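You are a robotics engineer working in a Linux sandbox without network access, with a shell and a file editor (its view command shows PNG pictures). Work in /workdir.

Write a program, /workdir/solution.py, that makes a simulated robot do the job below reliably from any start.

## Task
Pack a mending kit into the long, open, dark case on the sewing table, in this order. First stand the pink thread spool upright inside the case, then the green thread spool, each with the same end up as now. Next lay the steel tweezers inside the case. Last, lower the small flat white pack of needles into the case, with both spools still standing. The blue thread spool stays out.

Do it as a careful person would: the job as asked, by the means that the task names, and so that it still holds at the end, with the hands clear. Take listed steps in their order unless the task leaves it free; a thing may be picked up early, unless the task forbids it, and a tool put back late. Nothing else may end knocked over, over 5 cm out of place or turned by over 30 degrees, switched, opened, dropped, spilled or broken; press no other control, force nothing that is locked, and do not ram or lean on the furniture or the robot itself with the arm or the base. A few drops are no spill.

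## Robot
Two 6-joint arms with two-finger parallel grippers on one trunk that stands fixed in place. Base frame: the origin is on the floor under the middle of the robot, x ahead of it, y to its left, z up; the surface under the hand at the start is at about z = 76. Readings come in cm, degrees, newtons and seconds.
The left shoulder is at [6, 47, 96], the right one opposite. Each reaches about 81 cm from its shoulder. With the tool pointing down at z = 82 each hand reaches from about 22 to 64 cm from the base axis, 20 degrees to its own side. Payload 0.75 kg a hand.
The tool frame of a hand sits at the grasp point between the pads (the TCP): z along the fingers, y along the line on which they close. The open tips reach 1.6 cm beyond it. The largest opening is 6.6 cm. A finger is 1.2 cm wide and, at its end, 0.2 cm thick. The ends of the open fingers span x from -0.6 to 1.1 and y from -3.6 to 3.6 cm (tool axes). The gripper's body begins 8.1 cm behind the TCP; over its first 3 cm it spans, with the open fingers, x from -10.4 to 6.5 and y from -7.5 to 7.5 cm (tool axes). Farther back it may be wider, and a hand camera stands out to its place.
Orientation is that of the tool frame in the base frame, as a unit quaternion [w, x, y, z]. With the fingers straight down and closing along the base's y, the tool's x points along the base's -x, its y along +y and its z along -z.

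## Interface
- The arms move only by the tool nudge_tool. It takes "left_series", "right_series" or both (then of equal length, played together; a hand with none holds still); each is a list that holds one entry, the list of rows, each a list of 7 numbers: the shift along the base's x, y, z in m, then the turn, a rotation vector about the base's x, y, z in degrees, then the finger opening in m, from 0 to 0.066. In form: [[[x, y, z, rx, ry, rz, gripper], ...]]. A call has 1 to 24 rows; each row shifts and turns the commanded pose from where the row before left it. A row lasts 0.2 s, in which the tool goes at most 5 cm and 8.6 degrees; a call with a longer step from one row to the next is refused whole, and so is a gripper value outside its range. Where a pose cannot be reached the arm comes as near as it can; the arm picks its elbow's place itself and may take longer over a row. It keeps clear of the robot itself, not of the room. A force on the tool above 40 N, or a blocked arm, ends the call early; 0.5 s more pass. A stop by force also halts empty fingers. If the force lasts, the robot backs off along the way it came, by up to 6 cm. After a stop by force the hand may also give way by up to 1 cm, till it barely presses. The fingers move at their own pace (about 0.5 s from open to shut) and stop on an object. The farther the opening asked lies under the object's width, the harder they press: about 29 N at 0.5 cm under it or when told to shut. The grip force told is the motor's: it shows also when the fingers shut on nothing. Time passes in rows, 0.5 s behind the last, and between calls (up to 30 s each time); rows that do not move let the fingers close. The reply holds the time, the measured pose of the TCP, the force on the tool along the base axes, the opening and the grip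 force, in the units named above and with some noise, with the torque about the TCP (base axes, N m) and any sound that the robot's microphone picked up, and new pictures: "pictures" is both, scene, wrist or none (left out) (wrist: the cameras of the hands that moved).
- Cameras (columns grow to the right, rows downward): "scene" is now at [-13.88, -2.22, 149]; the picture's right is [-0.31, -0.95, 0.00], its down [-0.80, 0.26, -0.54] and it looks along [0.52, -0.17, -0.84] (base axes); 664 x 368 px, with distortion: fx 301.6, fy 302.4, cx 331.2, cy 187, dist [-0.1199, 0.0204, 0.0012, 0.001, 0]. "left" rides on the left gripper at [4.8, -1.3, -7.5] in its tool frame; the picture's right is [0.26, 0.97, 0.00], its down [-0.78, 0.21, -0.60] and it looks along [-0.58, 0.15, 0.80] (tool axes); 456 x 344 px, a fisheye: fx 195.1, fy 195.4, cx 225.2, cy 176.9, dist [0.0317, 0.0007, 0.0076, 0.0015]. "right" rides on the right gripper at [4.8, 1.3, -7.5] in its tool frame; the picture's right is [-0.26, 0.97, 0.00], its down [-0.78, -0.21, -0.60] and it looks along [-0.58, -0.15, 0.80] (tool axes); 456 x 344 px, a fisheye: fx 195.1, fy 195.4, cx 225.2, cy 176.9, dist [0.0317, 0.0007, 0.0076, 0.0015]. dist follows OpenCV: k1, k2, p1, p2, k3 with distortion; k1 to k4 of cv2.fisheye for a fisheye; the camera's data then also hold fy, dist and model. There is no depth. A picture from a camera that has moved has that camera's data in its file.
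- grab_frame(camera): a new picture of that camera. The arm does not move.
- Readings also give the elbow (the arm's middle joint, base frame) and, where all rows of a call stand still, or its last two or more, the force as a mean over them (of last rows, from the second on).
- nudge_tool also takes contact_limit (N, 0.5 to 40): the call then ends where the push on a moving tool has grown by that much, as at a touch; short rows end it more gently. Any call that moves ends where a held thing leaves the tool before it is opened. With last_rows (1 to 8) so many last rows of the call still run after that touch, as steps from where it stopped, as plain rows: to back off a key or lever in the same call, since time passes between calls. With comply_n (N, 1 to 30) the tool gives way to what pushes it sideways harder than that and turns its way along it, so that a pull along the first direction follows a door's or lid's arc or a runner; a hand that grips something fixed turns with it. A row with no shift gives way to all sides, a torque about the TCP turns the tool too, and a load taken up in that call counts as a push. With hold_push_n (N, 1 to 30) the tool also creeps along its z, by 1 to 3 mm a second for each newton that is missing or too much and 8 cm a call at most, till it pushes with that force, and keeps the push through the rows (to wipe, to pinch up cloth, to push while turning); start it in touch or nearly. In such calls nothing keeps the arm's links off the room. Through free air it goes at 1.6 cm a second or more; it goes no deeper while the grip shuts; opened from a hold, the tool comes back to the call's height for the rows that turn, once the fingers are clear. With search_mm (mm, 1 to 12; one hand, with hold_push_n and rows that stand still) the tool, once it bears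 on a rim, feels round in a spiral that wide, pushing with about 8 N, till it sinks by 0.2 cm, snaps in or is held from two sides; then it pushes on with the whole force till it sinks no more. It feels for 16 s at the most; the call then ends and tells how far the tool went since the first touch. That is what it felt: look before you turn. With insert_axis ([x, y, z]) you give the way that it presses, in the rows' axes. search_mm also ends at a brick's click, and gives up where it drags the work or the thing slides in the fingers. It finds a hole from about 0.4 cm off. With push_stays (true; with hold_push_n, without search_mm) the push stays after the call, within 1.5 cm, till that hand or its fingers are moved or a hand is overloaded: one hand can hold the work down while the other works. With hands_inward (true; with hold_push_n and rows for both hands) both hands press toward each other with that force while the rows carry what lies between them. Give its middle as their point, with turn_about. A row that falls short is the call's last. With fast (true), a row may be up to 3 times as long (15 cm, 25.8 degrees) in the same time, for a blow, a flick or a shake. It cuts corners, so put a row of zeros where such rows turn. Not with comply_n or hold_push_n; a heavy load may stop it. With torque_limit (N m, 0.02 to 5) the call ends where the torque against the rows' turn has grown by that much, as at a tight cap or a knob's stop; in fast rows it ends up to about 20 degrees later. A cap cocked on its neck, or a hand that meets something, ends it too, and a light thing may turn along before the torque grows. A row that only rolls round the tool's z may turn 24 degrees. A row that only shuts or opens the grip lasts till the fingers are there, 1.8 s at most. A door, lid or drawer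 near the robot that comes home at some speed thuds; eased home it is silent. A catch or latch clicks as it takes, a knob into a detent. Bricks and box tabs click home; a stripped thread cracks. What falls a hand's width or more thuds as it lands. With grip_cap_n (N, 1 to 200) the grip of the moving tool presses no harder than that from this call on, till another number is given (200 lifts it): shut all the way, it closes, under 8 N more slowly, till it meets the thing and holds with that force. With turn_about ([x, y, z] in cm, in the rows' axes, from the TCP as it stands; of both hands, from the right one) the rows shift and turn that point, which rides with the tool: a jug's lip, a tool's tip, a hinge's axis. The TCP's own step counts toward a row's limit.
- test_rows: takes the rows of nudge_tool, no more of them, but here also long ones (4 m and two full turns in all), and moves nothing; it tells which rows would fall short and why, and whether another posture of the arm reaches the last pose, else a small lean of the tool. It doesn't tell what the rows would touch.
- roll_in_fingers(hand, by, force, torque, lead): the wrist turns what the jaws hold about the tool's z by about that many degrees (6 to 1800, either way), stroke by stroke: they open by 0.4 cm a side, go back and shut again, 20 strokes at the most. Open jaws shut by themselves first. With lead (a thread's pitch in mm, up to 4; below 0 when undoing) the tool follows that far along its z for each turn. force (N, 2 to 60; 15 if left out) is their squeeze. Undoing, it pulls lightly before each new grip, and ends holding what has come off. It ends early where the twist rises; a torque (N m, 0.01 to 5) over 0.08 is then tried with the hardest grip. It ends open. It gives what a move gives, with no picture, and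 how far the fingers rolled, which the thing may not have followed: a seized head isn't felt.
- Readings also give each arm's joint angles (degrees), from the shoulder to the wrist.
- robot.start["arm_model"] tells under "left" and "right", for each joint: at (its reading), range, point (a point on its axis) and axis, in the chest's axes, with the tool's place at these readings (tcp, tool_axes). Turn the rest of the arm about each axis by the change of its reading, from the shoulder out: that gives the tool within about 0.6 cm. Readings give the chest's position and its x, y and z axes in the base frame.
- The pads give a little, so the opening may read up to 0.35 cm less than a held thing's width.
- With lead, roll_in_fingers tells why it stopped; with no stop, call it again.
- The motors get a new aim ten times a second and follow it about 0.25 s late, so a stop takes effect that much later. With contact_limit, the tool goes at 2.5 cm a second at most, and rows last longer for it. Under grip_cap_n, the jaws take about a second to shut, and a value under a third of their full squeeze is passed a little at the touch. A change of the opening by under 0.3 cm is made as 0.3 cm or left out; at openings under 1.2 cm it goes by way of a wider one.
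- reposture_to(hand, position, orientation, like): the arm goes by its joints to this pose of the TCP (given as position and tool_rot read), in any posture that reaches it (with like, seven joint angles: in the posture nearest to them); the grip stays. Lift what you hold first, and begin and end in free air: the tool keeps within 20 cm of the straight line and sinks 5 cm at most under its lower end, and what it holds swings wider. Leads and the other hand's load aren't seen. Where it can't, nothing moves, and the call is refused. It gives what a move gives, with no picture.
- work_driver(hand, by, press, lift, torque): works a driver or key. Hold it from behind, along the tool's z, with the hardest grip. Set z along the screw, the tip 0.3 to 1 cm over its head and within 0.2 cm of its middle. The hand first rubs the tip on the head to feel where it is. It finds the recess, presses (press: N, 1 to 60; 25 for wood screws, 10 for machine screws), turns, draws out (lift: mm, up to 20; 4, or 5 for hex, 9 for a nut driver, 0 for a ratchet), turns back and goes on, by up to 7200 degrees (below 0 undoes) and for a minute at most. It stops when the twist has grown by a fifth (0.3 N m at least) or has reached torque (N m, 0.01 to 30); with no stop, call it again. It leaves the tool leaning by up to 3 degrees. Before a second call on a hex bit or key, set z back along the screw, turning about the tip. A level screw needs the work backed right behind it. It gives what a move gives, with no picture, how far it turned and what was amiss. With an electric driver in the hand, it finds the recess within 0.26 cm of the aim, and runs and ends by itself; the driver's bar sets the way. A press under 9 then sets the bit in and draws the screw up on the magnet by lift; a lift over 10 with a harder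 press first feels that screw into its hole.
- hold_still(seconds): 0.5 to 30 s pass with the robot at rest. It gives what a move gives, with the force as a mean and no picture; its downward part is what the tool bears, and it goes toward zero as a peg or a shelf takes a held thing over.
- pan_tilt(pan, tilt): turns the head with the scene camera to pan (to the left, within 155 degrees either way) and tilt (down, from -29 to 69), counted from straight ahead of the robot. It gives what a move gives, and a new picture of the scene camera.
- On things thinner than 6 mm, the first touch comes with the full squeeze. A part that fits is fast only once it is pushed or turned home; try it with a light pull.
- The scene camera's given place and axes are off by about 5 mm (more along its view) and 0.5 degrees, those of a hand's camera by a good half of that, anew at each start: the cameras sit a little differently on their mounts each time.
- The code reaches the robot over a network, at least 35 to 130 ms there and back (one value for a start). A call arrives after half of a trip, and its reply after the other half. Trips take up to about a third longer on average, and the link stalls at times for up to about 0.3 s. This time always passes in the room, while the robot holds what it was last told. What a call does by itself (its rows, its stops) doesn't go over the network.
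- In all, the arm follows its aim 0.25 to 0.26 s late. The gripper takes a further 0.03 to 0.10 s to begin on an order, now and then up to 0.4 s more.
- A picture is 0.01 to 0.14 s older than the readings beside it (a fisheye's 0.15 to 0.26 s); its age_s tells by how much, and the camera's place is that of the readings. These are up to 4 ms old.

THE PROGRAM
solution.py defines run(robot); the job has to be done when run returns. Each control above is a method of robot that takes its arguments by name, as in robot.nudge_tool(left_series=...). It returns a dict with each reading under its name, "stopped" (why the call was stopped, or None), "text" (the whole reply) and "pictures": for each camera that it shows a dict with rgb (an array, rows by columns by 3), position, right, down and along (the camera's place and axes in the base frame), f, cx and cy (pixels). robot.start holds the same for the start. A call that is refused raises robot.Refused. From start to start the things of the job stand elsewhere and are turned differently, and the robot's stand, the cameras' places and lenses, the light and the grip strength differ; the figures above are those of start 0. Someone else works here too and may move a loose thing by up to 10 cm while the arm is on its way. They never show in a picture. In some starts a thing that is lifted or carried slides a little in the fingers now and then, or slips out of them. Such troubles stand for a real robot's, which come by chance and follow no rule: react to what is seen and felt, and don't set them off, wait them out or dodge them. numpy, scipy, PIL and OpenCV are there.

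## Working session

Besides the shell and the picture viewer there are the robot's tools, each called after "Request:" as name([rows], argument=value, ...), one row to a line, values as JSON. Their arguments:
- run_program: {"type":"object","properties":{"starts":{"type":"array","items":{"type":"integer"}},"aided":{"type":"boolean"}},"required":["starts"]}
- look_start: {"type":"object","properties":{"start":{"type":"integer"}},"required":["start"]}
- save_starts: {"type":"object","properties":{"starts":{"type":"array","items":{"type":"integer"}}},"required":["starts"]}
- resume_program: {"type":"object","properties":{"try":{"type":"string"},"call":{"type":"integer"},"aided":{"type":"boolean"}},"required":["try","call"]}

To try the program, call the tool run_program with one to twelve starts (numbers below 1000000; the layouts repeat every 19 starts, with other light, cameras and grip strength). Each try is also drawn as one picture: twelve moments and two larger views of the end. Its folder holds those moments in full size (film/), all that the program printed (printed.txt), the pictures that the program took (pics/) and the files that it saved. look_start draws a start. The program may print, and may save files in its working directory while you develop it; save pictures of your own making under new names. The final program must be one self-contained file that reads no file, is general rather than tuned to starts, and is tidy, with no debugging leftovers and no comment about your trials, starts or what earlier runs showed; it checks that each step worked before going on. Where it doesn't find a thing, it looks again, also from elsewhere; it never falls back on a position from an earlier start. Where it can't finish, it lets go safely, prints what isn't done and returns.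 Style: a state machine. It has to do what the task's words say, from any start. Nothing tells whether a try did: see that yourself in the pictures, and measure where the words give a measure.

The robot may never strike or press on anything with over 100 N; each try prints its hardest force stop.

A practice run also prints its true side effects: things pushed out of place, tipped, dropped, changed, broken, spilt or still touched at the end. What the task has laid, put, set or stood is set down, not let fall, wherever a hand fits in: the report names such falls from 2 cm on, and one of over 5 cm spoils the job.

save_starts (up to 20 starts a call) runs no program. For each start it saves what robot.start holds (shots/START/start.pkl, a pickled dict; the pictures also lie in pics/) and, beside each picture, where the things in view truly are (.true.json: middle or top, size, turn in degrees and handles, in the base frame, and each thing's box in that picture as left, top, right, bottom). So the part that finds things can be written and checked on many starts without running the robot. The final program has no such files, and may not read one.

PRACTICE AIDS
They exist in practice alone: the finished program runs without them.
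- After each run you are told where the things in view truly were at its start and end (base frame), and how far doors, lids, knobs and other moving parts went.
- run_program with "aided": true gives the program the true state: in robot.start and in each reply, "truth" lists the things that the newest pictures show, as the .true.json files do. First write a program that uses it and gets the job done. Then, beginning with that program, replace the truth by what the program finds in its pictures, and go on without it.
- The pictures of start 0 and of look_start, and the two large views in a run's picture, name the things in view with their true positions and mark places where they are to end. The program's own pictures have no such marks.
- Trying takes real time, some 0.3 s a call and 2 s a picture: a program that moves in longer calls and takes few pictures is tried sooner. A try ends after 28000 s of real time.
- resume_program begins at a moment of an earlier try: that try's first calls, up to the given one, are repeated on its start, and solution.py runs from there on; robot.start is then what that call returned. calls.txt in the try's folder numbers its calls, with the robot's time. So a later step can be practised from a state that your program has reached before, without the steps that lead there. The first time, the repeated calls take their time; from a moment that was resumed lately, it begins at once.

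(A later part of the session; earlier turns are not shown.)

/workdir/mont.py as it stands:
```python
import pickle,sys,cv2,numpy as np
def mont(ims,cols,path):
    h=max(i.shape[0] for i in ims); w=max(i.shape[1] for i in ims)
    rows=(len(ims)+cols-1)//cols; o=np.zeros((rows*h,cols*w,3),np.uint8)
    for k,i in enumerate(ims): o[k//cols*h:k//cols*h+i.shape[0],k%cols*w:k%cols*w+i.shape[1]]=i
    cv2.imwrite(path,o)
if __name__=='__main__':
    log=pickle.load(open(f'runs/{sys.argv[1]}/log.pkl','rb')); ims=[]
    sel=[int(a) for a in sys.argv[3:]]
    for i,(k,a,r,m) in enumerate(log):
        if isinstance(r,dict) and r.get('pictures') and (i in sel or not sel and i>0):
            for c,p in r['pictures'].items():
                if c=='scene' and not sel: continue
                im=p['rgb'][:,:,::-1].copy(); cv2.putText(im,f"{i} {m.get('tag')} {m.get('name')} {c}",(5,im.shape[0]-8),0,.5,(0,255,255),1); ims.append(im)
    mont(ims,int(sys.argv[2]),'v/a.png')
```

```bash
cd /workdir && ls && cat tw.py && cat two.sh && cat hm.py
```

```text
__pycache__
again.txt
box.py
build.sh
c1.py
c2.py
calls.py
cm.py
core.py
crop.py
cv.py
cv2r.py
cv3r.py
d1.py
d2.py
d3.py
d4.py
d5.py
d6.py
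d7.py
d8.py
dev.py
devrun.py
drops.py
e2.py
e3.py
e4.py
ed.py
env.py
faults.py
fing.pkl
fing.py
fing2.py
fing3.py
fing4.py
g1.py
g2.py
held.py
hm.py
hook.py
hull.npy
lay.py
lint.py
mont.py
pics
plot.py
pm.py
rall.sh
rep.py
replay.py
rewrap.py
runs
shots
show.py
sl.py
sm.sh
solution.py
src
src_ctx4
start0
t1.py
t2.py
t3.py
tab.py
tdiag.py
tplan.py
trk.pkl
trk.py
tw.py
tw2.py
tw3.py
tw4.py
tw5.py
tw6.py
two.sh
v
v013.py
v014.py
v015.py
v016.py
v017.py
v019.py
wm.py
wrapper.py
x1.py
x2.py
x3.py
x4.py
# World.watch on logged pictures, unmoved and with simulated shifts
import sys,numpy as np,core as C,rep,hm
rng=np.random.default_rng(2); res={0:[],1:[],2:[]}
for a in sys.argv[1:]:
    for j,L,pics,arms in hm.heads(a):
        for kind in range(3):
            W,arm=rep.world(L); true=W.pose('case'); ang=true[2]+[0,rng.choice([0,180])+rng.normal()*4,rng.uniform(0,360)][kind]; d=rng.uniform(5,10)*(kind>0)
            W.mean[C.SLOTS['case']][:2]+=d*np.array([np.cos(np.radians(ang)),np.sin(np.radians(ang))]); e=W.pose('case')
            ok=W.watch(pics['scene'],arms.values()); res[kind].append((ok,not np.allclose(e,W.pose('case')),np.linalg.norm((W.pose('case')-true)[:2])))
            if ok!=(kind==0): print(a,j,L['tag'],kind,'d %.1f'%d,'ALARM' if kind==0 else 'unnoticed')
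for k,r in res.items():
    r=np.array(r,float); print(k,len(r),'alarms',int((1-r[:,0]).sum()),'adopted',int(r[:,1].sum()),np.percentile(r[r[:,1]>0,2],[50,90,100]).round(2) if r[:,1].any() else '')
export OMP_NUM_THREADS=1 OPENBLAS_NUM_THREADS=1
cd /workdir; python $1 $2 > /tmp/a.txt 2>&1 & python $1 $3 > /tmp/b.txt 2>&1; wait; cat /tmp/a.txt /tmp/b.txt
# head pictures with the arm masks
import sys,types,numpy as np,cv2,core as C,rep
from mont import mont
def heads(a):
    log,notes,looks=rep.load(a); rb=types.SimpleNamespace(start=log[0][2]); arms={h:C.Arm(rb,h) for h in C.HANDS}; i=0
    for j,L in enumerate(looks):
        while i<L['i']:
            i+=1; k,args,r,m=log[i]; h=args.get('hand') or ([x for x in C.HANDS if x+'_series' in args]+[None])[0]
            if h and isinstance(r,dict): arms[h].read(r)
        if L['hand'] and L['i'] and 'scene' in log[L['i']][2]['pictures']: yield j,L,log[L['i']][2]['pictures'],arms
if __name__=='__main__':
    ims=[]
    for a in sys.argv[1:]:
        a,js=a.split(':'); js=list(map(int,js.split(',')))
        for j,L,pics,arms in heads(a):
            if j not in js: continue
            W,arm=rep.world(L); v=C.View(pics['scene'])
            v.cover(np.linalg.inv(W.cameras(v,W.mean[None])[0]),[p for x in arms.values() for p in C.arm_hulls(x.hand,x.joints+W.offsets(x.hand),x.opening)])
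            im=pics['scene']['rgb'][:,:,::-1].copy(); m=np.isnan(v.clear[...,0]); im[m]=im[m]*[1,1,.6]+[0,0,70]
            ims.append(cv2.resize(im[20:240,130:600],None,fx=1.4,fy=1.4))
    mont(ims,2,'v/a.png')
```

```bash
cd /workdir && wc -l src/* && grep -n "def \|^class " core.py
```

```text
  270 src/p1_geom.py
  323 src/p2_plan.py
  710 src/p3_see.py
  117 src/p4_arm.py
  430 src/p5_job.py
 1850 total
54:def turn(axis, degrees):
66:def spin_of(matrix):
71:def apply(matrices, vectors):
75:def unit(vectors):
79:def wrap(degrees, period=360):
83:def grid(*axes):
87:def from_frame(frame, points):
92:def to_frame(frame, points):
96:def tool_axes(yaw, tilt):
101:def chain(hand, joints):
112:def forward(hand, joints):
117:def inverse(hand, position, axes, like=None):
139:def within_limits(joints):
144:def finger_points(opening):
155:def body_spheres(hand):
165:def solid(frame, extent, grow=0., radius=0.):
174:def thing_solid(name, pose, base, grow=0.):
180:def case_walls(pose, thick=1.8):
188:def fixed_solids(machine, grow=0.):
193:def distance(box, x, y, z):
204:def corner_distance(a, b):
208:def clearance(points, solids, radii=0., far=4.):
223:def blocked(eye, points, solids):
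236:def arm_gaps(hand, joints, opening, solids, load=None):
253:def arm_hulls(hand, joints, opening):
262:def thing_points(name):
286:def first_leg(name):
291:def pick_opening(name):
295:def release_opening(name):
299:def foot_in_tool(name, tilt):
307:def load_points(name, tilt, foot=None):
313:def rise(name, holds):
319:def hold_pose(name, hand, holds, back=0., foot=None):
336:def footprint(name, holds):
343:def stacking_cost(name, holds, solids):
348:def gap_cost(gaps):
352:def hold_costs(name, hand, holds, opening, solids, foot=None):
379:def evolve(judge, seeds, steps, cell, rounds, rng, keep=130):
381:    def thin(pool):
386:    def judged(holds):
402:def snap(values, choices):
407:def table_holds(name, hand, spot, solids, rng, tilts=TILTS, foot=None, rounds=8):
409:    def judge(holds):
429:def case_holds(name, hand, case, solids, grip_costs, favourite, rng, foot=None):
433:    def judge(holds):
456:def polish(name, hand, hold, steps, opening, solids, rng, foot=None):
465:def crowding(first, first_holds, second, second_holds):
477:def combine(choices, rng):
494:def plan_places(grip_costs, case, solids, plan, rng, foot=None):
516:def table_spots(name, machine, solids, near):
526:def plan_regrasp(name, grips, wanted, spots, solids, rng, foot=None):
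543:def vantage(hand, start, point, opening, solids, screens, load, shun, rng):
556:def route_margins(hand, joints, opening, solids, load):
564:def joint_line(start, goal, step=2.):
569:def plan_route(hand, start, goal, opening, solids, load, rng):
574:    def margins(joints):
577:    def raised(joints, amount):
607:def strokes(points, along, outward, tint, depths, faces=(UP, -UP)):
613:def paired(half, signs):
620:def arc(centre, radius, angles, tint, depths):
625:def spool_outline(top, thread):
635:def tweezers_outline():
645:def pack_outline():
653:def case_outline():
666:def machine_outline():
678:def finger_outline(opening):
699:def frame_of(position, axes):
706:def camera_frame(picture):
711:def error_frame(errors):
716:def placed(frames, points):
722:def discount(name, share):
728:def climb(score, starts, steps, rng, rounds=5):
739:class View:
742:    def __init__(self, picture, arm=None):
753:    def cover(self, frame, hulls):
761:    def project(self, points):
778:    def colours(self, pixels, on_tool=False):
782:    def showing(self, outline, frames):
789:    def steps(self, outline, frames, on_tool=False):
797:    def edges(self, outline, frame, reach, on_tool=False):
831:class World:
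834:    def __init__(self, rng):
848:    def pose(self, name):
851:    def inside(self, poses):
857:    def in_case(self, name):
860:    def spot(self, name):
864:    def foot(self, name):
867:    def held_tilt(self):
870:    def carried(self):
876:    def load(self):
879:    def loose(self, without=()):
882:    def solids(self, without=(), open_case=False):
890:    def screens(self, name):
902:    def offsets(self, hand):
906:    def joints_for(self, hand, position, axes, like):
911:    def unsure(self, arm):
918:    def tools(self, hand, joints, states):
922:    def cameras(self, view, states, on_tool=False):
926:    def frames(self, name, poses):
934:    def relative(self, view, name, states, poses=None):
942:    def facing(name, frames):
951:    def match(self, view, name, states, poses=None, screens=()):
974:    def score(self, view, name, states, poses=None, screens=()):
983:    def eye(self, view, state):
986:    def in_range(self, view, state, poses, slant=2.2):
991:    def share_in_view(self, view, name, state):
997:    def align(self, view, state, key, names):
1002:        def score(draws):
1012:    def candidates(self, view, name, state, centre, radius):
1024:    def knob_candidates(self, view, state):
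1033:    def free(self, name, poses):
1042:    def search(self, view, name, state, batches, expected=False, thorough=True):
1047:        def score(poses):
1070:    def locate(self, view, name, state, wanted):
1102:    def reset(self, name, pose, spread):
1108:    def loosen(self, key, spread):
1111:    def age(self, arm):
1120:    def around(self, state):
1124:    def surprise(self, view, name, state, poses):
1126:        def ends(frames):
1140:    def measure(self, view, name, state, reach):
1154:    def fit(self, view, names, state):
1179:    def fit_mount(self, view):
1181:        def agreeing():
1196:    def prepare(self, picture, arm):
1210:    def look(self, picture, arm=None, wanted=()):
1235:    def watch(self, picture, arms):
1258:    def to_be_seen(self, name, arm, wanted):
1266:    def adopt(self, view, name, pose, state):
1280:    def moved(self, name, pose, state):
1289:    def take(self, name, arm):
1298:    def release(self):
1313:class Setback(Exception):
1317:class Arm:
1320:    def __init__(self, robot, hand):
1329:    def read(self, reply):
1338:    def checked(self, reply, still=False):
1347:    def reposture(self, joints):
1359:    def send(self, rows, **options):
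1363:    def follow(self, path, step):
1385:    def steps(self, joints):
1389:    def travel(self, route):
1403:    def slide_to(self, joints, step):
1410:    def set_grip(self, opening, **options):
1417:    def pictures(self):
1435:class Job:
1438:    def __init__(self, robot):
1455:    def run(self):
1467:    def survey(self):
1485:    def calibrate(self):
1493:    def search(self):
1506:    def plan(self):
1535:    def approach(self):
1542:    def descend(self):
1548:    def grasp(self):
1559:    def carry(self):
1565:    def replan(self):
1575:    def lower(self):
1582:    def set_down(self):
1596:    def inspect(self):
1603:    def finish(self):
1608:    def recover(self):
1621:    def give_up(self):
1640:    def grip_costs(grips):
1646:    def choose(self, grip_costs):
1655:    def stopover(self, grips, wanted):
1664:    def table_place(self):
1674:    def opening_at(self, hold):
1680:    def rest_posture(arm):
1687:    def park(self, arm):
1697:    def use(self, hand):
1703:    def travel(self, arm, goal):
1712:    def posture(self, hold, back, like):
1717:    def reading(self, hold, back):
1720:    def distance_to(self, joints):
1723:    def how_far_back(self, hold):
1726:    def hover(self, hold):
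1730:    def move_along(self, hold, back, tolerance=None):
1742:    def touch_down(self, hold, overshoot):
1749:    def withdraw(self):
1753:    def gripping(self):
1756:    def check_grip(self):
1760:    def check_case(self):
1766:    def glance(self, pan, tilt, wanted):
1771:    def look(self, *wanted):
1780:    def look_at(self, point, hands=HANDS):
1791:    def confirm(self, name):
1798:    def find(self, name):
1812:    def aim_at_thing(self, leeway):
1825:    def aim_at_place(self):
1841:    def refit(self, hold, steps, solids):
1849:def run(robot):
```

```bash
cd /workdir && sed -n 1,60p core.py && sed -n 690,1312p core.py
```

```text
"""Pack the mending kit: pink spool, green spool, tweezers, needle pack into the dark case.

Units are cm and degrees, in the base frame. The parts, in order: models and kinematics, planning,
seeing, moving an arm, and the state machine that does the job.
"""
import cv2
import numpy as np
from scipy.spatial.transform import Rotation

# ------------------------------------------------------------------------------------------ models

HANDS = ('left', 'right')
ORDER = ('pink', 'green', 'tweezers', 'pack')
SPOOLS = ('pink', 'green', 'blue')
SMALL = ('tweezers', 'pack', *SPOOLS)
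TITLE = {'pink': 'pink spool', 'green': 'green spool', 'blue': 'blue spool', 'tweezers': 'tweezers',
         'pack': 'needle pack', 'case': 'case', 'machine': 'sewing machine'}

# Length, width and height. The fingers close across the width.
SIZE = {'case': (31.0, 10.5, 8.6), 'tweezers': (12.0, 0.9, 0.8), 'pack': (5.5, 3.0, 0.8),
        **dict.fromkeys(SPOOLS, (2.8, 2.8, 4.3))}
TABLE, WALL = 76.0, 0.4
FLOOR, RIM = TABLE + WALL, TABLE + SIZE['case'][2]
INSIDE = np.array(SIZE['case'][:2]) / 2 - WALL

# The machine and its fittings as (x0, x1, y0, y1, z0, z1). Their frame has its origin under the
# handwheel, x toward the back of the table and y toward the needle.
MACHINE = (
    (-9.3, 9.3, 2.8, 51, 76, 76.8),                                         # bed
    (-5.5, 6.6, 4.2, 19, 76, 88), (-5.3, 6.6, 4.2, 49, 87, 99.3),           # pillar, arm
    (-5.3, 5.5, 38, 49, 76, 106), (-3, 5, 19, 38, 99, 103),                 # head, bobbin winder
    (-4.4, 4.6, 2.2, 4.5, 88, 98.3), (-9.3, -5, 8, 24.5, 86.5, 92),         # belt cover, lever
    (0.5, 7.5, 5, 17.5, 99.3, 103), (5.5, 8, 6, 16.5, 103, 106.8),          # keys, display
    (12.3, 20.5, -9.3, -1.3, 76, 81.6), (14.5, 18.5, -7.3, -3.3, 81, 84),   # switch box, knob
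    (1, 12.5, -0.2, 3, 76, 78.5), (5, 7.2, 2.2, 4.5, 76, 100),              # rod, cable
    (24.5, 32.5, -30, -8.8, 76, 99), (27.5, 29.5, -20.3, -18.3, 76, 135),   # thread stand
    (23.5, 33, -48.5, -38, 76, 88), (27, 33, -46, -40, 76, 135))            # socket
WHEEL = ((-4, 4, -0.9, 2.2, 89.5, 97.5), (-3.5, 3.5, -1.75, 0, 90, 97))
FREE_TOP = (-21.5, 17, -54.3, 55)       # the part of the table where loose things can be
DECK = (-40, 16.8, -63, 63, 60, 83.3)

SHOULDER = {'left': np.array([6., 47, 96]), 'right': np.array([6., -47, 96])}
LINKS = np.array([[0, 0, 0], [5.955, 0, 30], [30, 0, 0], [0, 0, 0], [0, 0, 0], [20, 0, 0]])
JOINT_AXES = (2, 1, 1, 0, 1, 0)
JOINT_MIN = np.array([-150, -95, -55, -165, -100, -168])
JOINT_MAX = np.array([150, 66, 80, 165, 121, 168])
FLANGE = np.array([[0., 0, 1], [0, 1, 0], [-1, 0, 0]])
UP = np.array([0., 0, 1])
FULL_OPEN = 6.6
# In the tool frame: roughly where a hand's camera is, and a line of its sight that passes the fingers.
LENS, SIGHT = np.array([4.8, 0, -7.5]), np.array([-0.68, 0, 0.73])


def turn(axis, degrees):
    """Rotation matrices about base axis 0, 1 or 2."""
    angle = np.radians(degrees)
    a, b = (axis + 1) % 3, (axis + 2) % 3
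    matrix = np.zeros(np.shape(angle) + (3, 3))
    matrix[..., axis, axis] = 1
    matrix[..., a, a] = matrix[..., b, b] = np.cos(angle)

OUTLINES = {'machine': machine_outline(), 'case': case_outline(), 'tweezers': tweezers_outline(),
            'pack': pack_outline(), 'pink': spool_outline(WHITE, (WARM - GREEN) / 0.45),
            'green': spool_outline(WOOD, GREEN / 0.25), 'blue': spool_outline(WOOD, BLUE / 0.3)}
# The steps of a search along a thing, across it and in yaw.
STRIDES = {'machine': (0.6, 0.6, 3), 'case': (1.3, 1.3, 6), 'tweezers': (1.2, 0.35, 4), 'pack': (0.45, 0.45, 12),
           **dict.fromkeys(SPOOLS, (0.4, 0.4, 180))}


def frame_of(position, axes):
    """Homogeneous matrices."""
    frames = np.zeros(np.broadcast_shapes(np.shape(position)[:-1], np.shape(axes)[:-2]) + (4, 4))
    frames[..., :3, :3], frames[..., :3, 3], frames[..., 3, 3] = axes, position, 1
    return frames


def camera_frame(picture):
    axes = Rotation.from_matrix(np.column_stack([picture[key] for key in ('right', 'down', 'along')]))
    return frame_of(np.array(picture['position'], float), axes.as_matrix())


def error_frame(errors):
    """The frames of small errors: three shifts, then a rotation vector."""
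    return frame_of(errors[..., :3], Rotation.from_rotvec(errors[..., 3:], degrees=True).as_matrix())


def placed(frames, points):
    """The points (K, 3) of each frame (N, 4, 4), as (3, N, K)."""
    rows = np.swapaxes(frames[:, :3], 0, 1).reshape(-1, 4).astype(np.float32)
    return (rows @ np.c_[points, np.ones(len(points))].T.astype(np.float32)).reshape(3, len(frames), -1)


def discount(name, share):
    """What a match counts if only this share of the outline is in view. Many a streak looks like half the tweezers."""
    demand = 0.85 if name == 'tweezers' else 0.4
    return share / (demand + (1 - demand) * share)


def climb(score, starts, steps, rng, rounds=5):
    """Improve the best of the starts by shrinking random steps. Returns the best of all, and its score."""
    pool, scores = starts, score(starts)
    for spread in np.geomspace(1, 0.2, rounds):
        best = np.argsort(-scores)[:24]
        children = np.repeat(pool[best], 12, 0)
        children += spread * rng.normal(size=(len(children), len(steps))) @ steps
        pool, scores = np.vstack([pool[best], children]), np.r_[scores[best], score(children)]
    return pool[np.argmax(scores)], scores.max()


class View:
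    """One picture. Things are given to it as frames in the camera's axes."""

    def __init__(self, picture, arm=None):
        self.lens, self.hand = picture, arm and arm.hand
        self.mount = arm.mount if arm else camera_frame(picture)
        self.whole = np.log(cv2.GaussianBlur(picture['rgb'].astype(np.float32), (0, 0), 0.8) + 12)
        self.range = 160
        if arm:
            self.joints, self.opening, self.range = arm.joints, arm.opening, 55
            rows, columns = np.indices(self.whole.shape[:2])
            self.whole[(np.hypot(columns - picture['cx'], rows - picture['cy']) > 218) | (rows > 312)] = np.nan
        self.clear = self.whole

    def cover(self, frame, hulls):
        """Leave out what lies behind these convex sets of points in a frame."""
        mask = np.zeros(self.whole.shape[:2], np.uint8)
        for points in hulls:
            pixels = self.project(placed(frame[None], points))[0]
            cv2.fillConvexPoly(mask, cv2.convexHull(pixels.round().astype(np.int32)), 1)
        self.clear = np.where(cv2.dilate(mask, np.ones((7, 7), np.uint8))[..., None], np.float32('nan'), self.whole)

    def project(self, points):
        x, y, z = points
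        k = [float(value) for value in self.lens['dist']]
        if self.lens['model'] == 'fisheye':
            radius = np.sqrt(x * x + y * y) + 1e-6
            angle = np.minimum(np.arctan2(radius, z), 1.6)
            square = angle * angle
            scale = angle * (1 + square * (k[0] + square * (k[1] + square * (k[2] + square * k[3])))) / radius
            x, y = x * scale, y * scale
        else:
            z = np.maximum(z, 0.5 * np.sqrt(x * x + y * y) + 1e-6)
            a, b = x / z, y / z
            square = a * a + b * b
            scale = 1 + square * (k[0] + square * (k[1] + square * k[4])) + 2 * k[2] * b + 2 * k[3] * a
            x, y = a * scale + k[3] * square, b * scale + k[2] * square
        return np.stack([x * self.lens['f'] + self.lens['cx'], y * self.lens['fy'] + self.lens['cy']], -1)

    def colours(self, pixels, on_tool=False):
        return cv2.remap(self.whole if on_tool else self.clear, pixels.astype(np.float32, copy=False), None,
                         cv2.INTER_LINEAR, borderValue=(np.nan,) * 3)

    def showing(self, outline, frames):
        """Which strokes are edges for this camera."""
        eyes = -np.einsum('nji,nj->ni', frames[:, :3, :3], frames[:, :3, 3]).astype(np.float32)
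        a, b = (eyes @ outline[:, face].T.astype(np.float32) > np.sum(outline[:, face] * outline[:, POINT], 1)
                for face in (FACE_A, FACE_B))
        return a != b

    def steps(self, outline, frames, on_tool=False):
        """The step in colour across each stroke, in each frame; nan where it is out of the picture."""
        blur = max(1, np.linalg.norm(frames[:, :3, 3], axis=1).mean() / self.lens['f'] / 0.17)
        outside = outline[:, POINT] + blur * (outline[:, OUTER] - outline[:, POINT])
        inner, outer = (self.colours(self.project(placed(frames, points)), on_tool)
                        for points in (outline[:, INNER], outside))
        return inner - outer

    def edges(self, outline, frame, reach, on_tool=False):
        """For the strokes that have an edge within reach pixels: their points, its pixel and its normal."""
        pixels, ahead, outer = (self.project(placed(frame[None], points))[0] for points in (
            outline[:, POINT], outline[:, POINT] + 0.05 * outline[:, ALONG], outline[:, OUTER]))
        normals = unit(ahead - pixels)[:, ::-1] * [1, -1]
        normals *= np.sign(np.sum(normals * (outer - pixels), 1, keepdims=True))
        offsets = np.arange(-reach - 2, reach + 2.1, 0.5)
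        colours = np.exp(self.colours(pixels[:, None] + offsets[:, None] * normals[:, None], on_tool))
        level = np.fmax.reduce(colours, 1, keepdims=True) + np.fmin.reduce(colours, 1, keepdims=True)
        profiles = apply(2 * colours / level, outline[:, TINT])
        falls, offsets = np.nan_to_num(profiles[:, :-6] - profiles[:, 6:], nan=-9), offsets[3:-3]
        before, peak, after = falls[:, :-2], falls[:, 1:-1], falls[:, 2:]
        merit = np.minimum(peak, 1.2) * np.exp(-0.5 * (offsets[1:-1] / reach) ** 2)
        merit *= (peak >= before) & (peak > after) & (peak > 0.3) & (np.minimum(before, after) > -9)
        found = np.flatnonzero(merit.max(1) > 0)
        best = merit[found].argmax(1)
        before, peak, after = (values[found, best] for values in (before, peak, after))
        shifts = offsets[best + 1] + 0.25 * (before - after) / (before - 2 * peak + after)
        return outline[found, POINT], pixels[found] + shifts[:, None] * normals[found], normals[found]


# The unknowns, with how far each may be off at first. An arm has an offset on each joint, a slack that changes
# as it travels, and an error in its camera's mount. A thing has x, y and yaw, or in the fingers the x and z of its
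# foot and the tilt of the grip.
SLACK = np.array([0.15, 0.15, 0.15, 0.4, 0.4, 0.4])
SPREADS = {'scene': (0.5, 0.5, 0.8, 0.6, 0.6, 0.6), **dict.fromkeys(OUTLINES, (5, 5, 20)),
           **{(hand, part): spread for hand in HANDS for part, spread in (
               ('joints', (0.8, 0.8, 0.8, 2.5, 2.2, 3.5)), ('slack', SLACK), ('mount', (0.25,) * 3 + (0.3,) * 3))}}
SLOTS = {key: slice(end - len(spread), end)
         for (key, spread), end in zip(SPREADS.items(), np.cumsum([len(spread) for spread in SPREADS.values()]))}
REFUTED, CONFIRMED, DISCOVERED = 0.4, 0.5, 0.6
FEW_EDGES = 19


class World:
    """Where things, tools and cameras truly are: one Kalman filter, fed with the edges in the pictures."""

    def __init__(self, rng):
        self.rng = rng
        self.cov = np.diag(np.concatenate(list(SPREADS.values())) ** 2)
        self.mean = np.zeros(len(self.cov))
        self.known = set()
        self.missed = set()     # what the last picture should have shown, and did not
        self.glimpse = None     # from where the tweezers were seen, if they were seen from there only
        self.held = self.holder = None
        self.heading = 0        # 180 if the held thing points against the hold's yaw
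        self.travelled = dict.fromkeys(HANDS, 0.)
        self.finger_edges = dict.fromkeys(HANDS, FEW_EDGES)

    # What is known

    def pose(self, name):
        return self.mean[SLOTS[name]].copy()

    def inside(self, poses):
        """Whether each place is within the case."""
        if 'case' not in self.known:
            return np.zeros(np.shape(poses)[:-1], bool)
        return np.all(np.abs(to_frame(self.pose('case'), poses)[..., :2]) < INSIDE, axis=-1)

    def in_case(self, name):
        return name in self.known and name not in ('case', self.held) and self.inside(self.pose(name))

    def spot(self, name):
        x, y, yaw = self.pose(name)
        return np.array([x, y, FLOOR if self.in_case(name) else TABLE, yaw])

    def foot(self, name):
        return np.insert(self.pose(name)[:2], 1, 0) if name == self.held else None

    def held_tilt(self):
        return self.pose(self.held)[2]

    def carried(self):
        """Where the held thing is now: x, y and z of its foot, and its yaw."""
        tool = self.tools(self.holder.hand, self.holder.joints, self.mean[None])[0]
        frame = tool @ self.frames(self.held, self.pose(self.held)[None])[0]
        return np.r_[frame[:3, 3], np.degrees(np.arctan2(-frame[0, 1], frame[1, 1]))]

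    def load(self):
        return load_points(self.held, self.held_tilt(), self.foot(self.held)) if self.held else None

    def loose(self, without=()):
        return [name for name in SMALL if name in self.known and name not in (self.held, *without)]

    def solids(self, without=(), open_case=False):
        found = fixed_solids(self.pose('machine'), 0.3)
        found += [thing_solid(name, self.pose(name), self.spot(name)[2], 0.12) for name in self.loose(without)]
        if 'case' in self.known and 'case' not in without:
            case = self.pose('case')
            found += case_walls(case) if open_case else [thing_solid('case', case, TABLE, 0.1)]
        return found

    def screens(self, name):
        """The solids that can hide a thing."""
        if name in ('machine', 'fingers', self.held):
            return []
        found = fixed_solids(self.pose('machine'))
        found += [thing_solid(other, self.pose(other), self.spot(other)[2])
                  for other in self.loose([name]) if other in SPOOLS]
        if self.held:
            *place, base = self.carried()[[0, 1, 3, 2]]
            found.append(thing_solid(self.held, place, base, 0.15))
        return found + (case_walls(self.pose('case'), WALL) if name != 'case' and 'case' in self.known else [])

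    def offsets(self, hand):
        """By how much the joints truly lie beyond their readings."""
        return self.mean[SLOTS[hand, 'joints']]

    def joints_for(self, hand, position, axes, like):
        """The true joint angles that give the tool this pose."""
        frame = frame_of(position, axes) @ np.linalg.inv(error_frame(self.mean[SLOTS[hand, 'slack']]))
        return inverse(hand, frame[:3, 3], frame[:3, :3], like)

    def unsure(self, arm):
        """Whether it is still little known how the tool is truly turned."""
        tools = self.tools(arm.hand, arm.joints, self.rng.multivariate_normal(self.mean, self.cov, 200))
        return tools[:, :3, :3].std(0).max() > np.radians(1.3)

    # Frames, for many states at once

    def tools(self, hand, joints, states):
        frames = frame_of(*forward(hand, joints + states[:, SLOTS[hand, 'joints']]))
< truncated lines 291-410 >
...e = grid(np.linspace(-0.4, 0.4, 13) * (SIZE[name][0] - SIZE[name][1]) * (name != 'case'), [0], [0.3])
        return clearance(np.moveaxis(placed(self.frames(name, poses), spine), 0, -1), others) > 0.2

    def search(self, view, name, state, batches, expected=False, thorough=True):
        """The pose that matches best, from the best of the batches, and its score.

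        If the thing is expected here, a pose that would be a surprise has to match better.
        """
        def score(poses):
            scores = self.score(view, name, state[None], poses, screens)
            if name == 'machine':
                return scores
            if expected:
                return scores - 0.2 * np.minimum(self.surprise(view, name, state, poses), 1) ** 2
            return scores - ~self.free(name, poses)

        screens, starts = self.screens(name), []
        for poses in batches:
            ranking = np.argsort(-self.score(view, name, state[None], poses))
            starts.append(poses[ranking[:600 if name in SPOOLS else 40]])
        if not starts:
            return None, 0.
        starts = np.vstack(starts)
        steps = np.diag([0.25, 0.25, 3.]) * (1.5 if name == 'case' else 1)
        pose, best = climb(score, starts, steps, self.rng)
        if name != 'tweezers' or not thorough:
            return pose, best
        # Their sides match nearly as well when they are shifted along, or turned end for end.
        shifted = from_frame(pose, grid(np.arange(-3, 3.1, 0.2), [0], pose[2] + np.array([0, 180])))
        return climb(score, shifted, steps / 3, self.rng)

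    def locate(self, view, name, state, wanted):
        """Where a thing is in the picture, or None: first where it should be, then round about."""
        expected = self.pose(name)
        if name == self.held:
            self.loosen(name, (0.2, 0.2, 3))
            draws = expected + self.rng.normal(size=(1500, 3)) * [0.5, 0.5, 8]
            pose, score = self.search(view, name, state, [draws], True)
            return pose if score > REFUTED else None
        if name not in self.known:
            pose, score = self.search(view, name, state, self.knob_candidates(view, state) if name == 'machine' else
                                      self.candidates(view, name, state, self.pose('machine'), 62))
            return pose if score > DISCOVERED else None
        share = self.share_in_view(view, name, state)
        if share < (0.1 if name == 'case' else 0.25):
            return None
        draws = expected + self.rng.normal(size=(400, 3)) * [0.4, 0.4, 2]
        near, near_score = self.search(view, name, state, [draws], True, share > 0.9)
        quality = near_score / discount(name, share)
        far, far_score = near, 0
        may_have_moved = name != 'machine' and (wanted or name == 'case' or name in SPOOLS and share > 0.7)
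        if may_have_moved and quality < 0.85 and share > 0.45:
            far, far_score = self.search(view, name, state, self.candidates(view, name, state, expected, 12))
        if far_score > max(DISCOVERED, quality + 0.12 + 0.8 * (1 - share) * (name == 'tweezers')):
            return far
        if quality > CONFIRMED and (near_score > 0.3 or name == 'case'):
            return near
        if quality < REFUTED:
            self.missed.add(name)
        return None

    # Updates

    def reset(self, name, pose, spread):
        slot = SLOTS[name]
        self.cov[slot], self.cov[:, slot] = 0, 0
        self.cov[slot, slot], self.mean[slot] = np.diag(np.square(spread)), pose
        self.known.add(name)

    def loosen(self, key, spread):
        self.cov[SLOTS[key], SLOTS[key]] += np.diag(np.square(spread))

    def age(self, arm):
        """Forget an arm's slack by as much as the arm has travelled."""
        slot, keep = SLOTS[arm.hand, 'slack'], np.exp((self.travelled[arm.hand] - arm.travelled - 0.5) / 30)
        self.travelled[arm.hand] = arm.travelled
        self.mean[slot] *= keep
        self.cov[slot] *= keep
        self.cov[:, slot] *= keep
        self.loosen((arm.hand, 'slack'), SLACK * np.sqrt(1 - keep ** 2))

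    def around(self, state):
        """The state, and a small step from it along each unknown."""
        return state + 0.05 * np.eye(len(state) + 1, len(state), -1)

    def surprise(self, view, name, state, poses):
        """How far each pose lies from the expected one, for the camera. Over 1 means that the thing has moved."""
        def ends(frames):
            return placed(frames, points).transpose(1, 0, 2).reshape(len(frames), 6)

        length, _, height = SIZE[name]
        points = [[0, 0, 0], [0, 0, height]] if name in SPOOLS else [[-length / 2, 0, 0], [length / 2, 0, 0]]
        yaw = self.pose(name)[2]
        poses = np.c_[poses[:, :2], yaw + wrap(poses[:, 2] - yaw, 180)]
        expected = ends(self.relative(view, name, self.around(self.mean)))
        gaps = ends(self.relative(view, name, state[None], poses)) - expected[0]
        slopes = (expected[1:] - expected[0]) / 0.05
        noise = (0.5 if name in ('case', 'tweezers') else 0.3) + 0.002 * np.linalg.norm(expected[0])
        spread = np.linalg.cholesky(slopes.T @ self.cov @ slopes + noise ** 2 * np.eye(6))
        return np.linalg.norm(np.linalg.solve(spread, gaps.T), axis=0) / 3.5

    def measure(self, view, name, state, reach):
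        """The edges of a thing within reach (cm, but no less than two pixels) of where the state puts them."""
        outline = finger_outline(view.opening) if name == 'fingers' else OUTLINES[name].copy()
        frame = self.relative(view, name, state[None])[0]
        contrasts, _, tints = self.match(view, name, state[None], None, self.screens(name))
        outline[:, TINT] = tints[:, 0].T
        outline = outline[~np.isnan(contrasts[0])]
        outline[:, :TINT] = outline[:, :TINT] @ self.facing(name, frame[None])[0, :3, :3].T
        if not len(outline):
            return (np.zeros((0, 3)),) * 3
        scale = view.lens['f'] / np.linalg.norm(placed(frame[None], outline[:, POINT]), axis=0).mean()
        pixels = np.ceil(max(2, reach * scale * (3 if name == 'case' else 1)))
        return view.edges(outline, frame, pixels, name in ('fingers', self.held))

    def fit(self, view, names, state):
        """Update the filter with the edges of these things, starting from a state that nearly fits them."""
        for reach, tolerance in ((0.35, 6), (0.25, 3), (0.15, 2), (0.1, 1.5)):
            found = {name: self.measure(view, name, state, reach) for name in names}
            found = {name: edges for name, edges in found.items() if len(edges[0]) > 3}
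            if not found:
                return
            for _ in range(3):
                rows = []
                for name, (points, pixels, normals) in found.items():
                    seen = placed(self.relative(view, name, self.around(state)), points)
                    misses = np.sum((view.project(seen) - pixels) * normals, -1)
                    scale = view.lens['f'] / np.linalg.norm(seen[:, 0], axis=0)
                    blur = np.hypot(0.7, (0.15 if name == 'machine' else 0.04) * scale)
                    weights = 1 / np.hypot(blur, misses[0] / tolerance)
                    block = np.c_[(misses[1:] - misses[0]).T / 0.05, misses[0]] * weights[:, None]
                    # All edges of a thing may lie too far out or in by the same half pixel or so.
                    total = weights @ weights
                    rows.append(block - np.outer(weights, weights @ block) / total * (1 - (1 + 0.4 * total) ** -0.5))
                slopes, misses = np.vstack(rows)[:, :-1], np.vstack(rows)[:, -1]
                gain = np.linalg.solve(slopes @ self.cov @ slopes.T + np.eye(len(misses)), slopes @ self.cov).T
                state = self.mean + gain @ (slopes @ (state - self.mean) - misses)
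        cov = self.cov - gain @ slopes @ self.cov
        self.mean, self.cov = state, (cov + cov.T) / 2

    def fit_mount(self, view):
        """Fit a hand camera's mount to the fingers, if that explains more of their edges than any fit before."""
        def agreeing():
            frame = self.relative(view, 'fingers', self.mean[None])
            points, pixels, normals = view.edges(finger_outline(view.opening), frame[0], 2, True)
            return np.sum(np.abs(np.sum((view.project(placed(frame, points))[0] - pixels) * normals, 1)) < 1)

        mount, before = (view.hand, 'mount'), (self.mean, self.cov.copy())
        needed = max(agreeing() + 3, self.finger_edges[view.hand])
        if self.finger_edges[view.hand] > FEW_EDGES:
            self.loosen(mount, (0.2, 0.2, 0.2, 0, 0, 0))
        self.fit(view, ['fingers'], self.align(view, self.mean, mount, ['fingers']))
        if agreeing() > needed:
            self.finger_edges[view.hand] = agreeing()
        else:
            self.mean, self.cov = before

    def prepare(self, picture, arm):
        """The view of a picture. A hand camera's mount is fitted to the fingers, which are then left out."""
        view = View(picture, arm)
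        if not arm:
            self.loosen('scene', (0.05, 0.05, 0.05, 0.1, 0.1, 0.1))
            return view
        self.age(arm)
        if self.holder is not arm and arm.opening > 2:
            self.fit_mount(view)
        levels = finger_points(arm.opening).reshape(-1, 2, 5, 3)
        hulls = [levels[k:k + 2, side].reshape(-1, 3) for k in range(len(levels) - 1) for side in (0, 1)]
        view.cover(self.relative(view, 'fingers', self.mean[None])[0], hulls)
        return view

    def look(self, picture, arm=None, wanted=()):
        """Take in a picture, with a wider search for the wanted things. Returns the things that it shows."""
        view = self.prepare(picture, arm)
        state, seen, self.missed = self.mean.copy(), [], set()
        if arm:
            anchors = [name for name in ['case'] + self.loose() if name in self.known]
            if self.unsure(arm) and anchors:
                state = self.align(view, state, (arm.hand, 'joints'), anchors)
        for name in ('machine', 'case', 'green', 'blue', 'pink', 'pack', 'tweezers'):
            pose = self.locate(view, name, state, name in wanted) if self.to_be_seen(name, arm, wanted) else None
            if pose is not None:
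                self.adopt(view, name, pose, state)
                seen.append(name)
        self.fit(view, seen, state)
        for name in set(seen) - {'machine'}:
            away = np.linalg.norm(self.relative(view, name, self.mean[None])[0, :3, 3])
            self.loosen(name, away * np.array([0.003, 0.003, 0.01]))
        # A lamp's reflection can look like the tweezers, but it does not stay put when the camera moves.
        if 'tweezers' in seen and self.glimpse is not None:
            if np.linalg.norm(self.eye(view, self.mean)[:2] - self.glimpse) < 6:
                seen.remove('tweezers')
            else:
                self.glimpse = None
        return seen

    def watch(self, picture, arms):
        """Whether the case has stayed put, for all that a picture of the head's shows of it past the arms.

        Slid along its length, the case still matches on its long sides. So the strokes vote between its
        place and the best place round about.
        """
        if 'case' not in self.known:
            return True
        view, state, expected = View(picture), self.mean.copy(), self.pose('case')
        view.cover(np.linalg.inv(self.cameras(view, state[None])[0]),
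                   [hull for arm in arms for hull in arm_hulls(arm.hand, arm.joints, arm.opening)])
        draws = expected + self.rng.normal(size=(400, 3)) * [0.4, 0.4, 2]
        near, _ = self.search(view, 'case', state, [draws], True)
        far, score = self.search(view, 'case', state, [draws, *self.candidates(view, 'case', state, expected, 14)])
        contrasts = self.match(view, 'case', state[None], np.array([near, far]), self.screens('case'))[0]
        near_votes, far_votes = np.nansum(2 * np.clip(contrasts, 0, 1) - 1, 1)
        if far_votes < near_votes + 3 or self.surprise(view, 'case', state, far[None]) < 1:
            return True
        if score > DISCOVERED:
            self.adopt(view, 'case', far, state)
            self.fit(view, ['case'], state)
        return False

    def to_be_seen(self, name, arm, wanted):
        """Whether to look for a thing in a picture of this arm's camera, or else of the head's."""
        if name == 'machine':
            return not arm
        if name == self.held:
            return arm is self.holder and name != 'tweezers'
        return 'machine' in self.known and (name in self.known or name in wanted)

    def adopt(self, view, name, pose, state):
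        """Enter into the state where a thing was found. Only the tweezers' two ends can be told apart."""
        is_new = name not in self.known
        half_turns = 0 if is_new else 180 * round((pose[2] - self.pose(name)[2]) / 180)
        if name == 'tweezers':
            self.mean[SLOTS[name]][2] += half_turns
        else:
            pose[2] -= half_turns
        if is_new or name not in ('machine', self.held) and self.surprise(view, name, state, pose[None]) > 1:
            if name == 'tweezers' and (is_new or np.linalg.norm((pose - self.pose(name))[:2]) > 2.5):
                self.glimpse = self.eye(view, state)[:2]
            self.moved(name, pose, state)
        state[SLOTS[name]] = pose

    def moved(self, name, pose, state):
        """A thing is at a new place. What is in the case goes with it."""
        for other in self.loose() if name == 'case' else ():
            if self.in_case(other):
                x, y, _ = from_frame(pose, to_frame(self.pose('case'), self.pose(other)))
                state[SLOTS[other]] = x, y, self.pose(other)[2] + pose[2] - self.pose('case')[2]
                self.reset(other, state[SLOTS[other]], (1, 1, 5))
        self.reset(name, pose, SPREADS[name])

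    def take(self, name, arm):
        """The arm has gripped the thing."""
        self.age(arm)
        tool = self.tools(arm.hand, arm.joints, self.mean[None])[0]
        frame = np.linalg.inv(tool) @ self.frames(name, self.pose(name)[None])[0]
        tilt = np.degrees(np.arctan2(-frame[0, 2], -frame[2, 2]))
        self.held, self.holder, self.heading = name, arm, 180 * (frame[1, 1] < 0)
        self.reset(name, (frame[0, 3], frame[2, 3], tilt), (0.3, 0.3, 3))

    def release(self):
        """The held thing is no longer in the fingers: it is to be looked for under them."""
        self.age(self.holder)
        self.reset(self.held, self.carried()[[X, Y, YAW]], (0.4, 0.4, 5))
        self.held = self.holder = None
        self.loosen('case', (0.15, 0.15, 0.5))


# ----------------------------------------------------------------------------------- moving an arm

# Friction makes each joint trail its aim by about this much, on the side it came from.
PLAY = np.array([0.08, 1.0, 0.22, 0.08, 0.12, 0.1])
MAX_ROWS = 24
```

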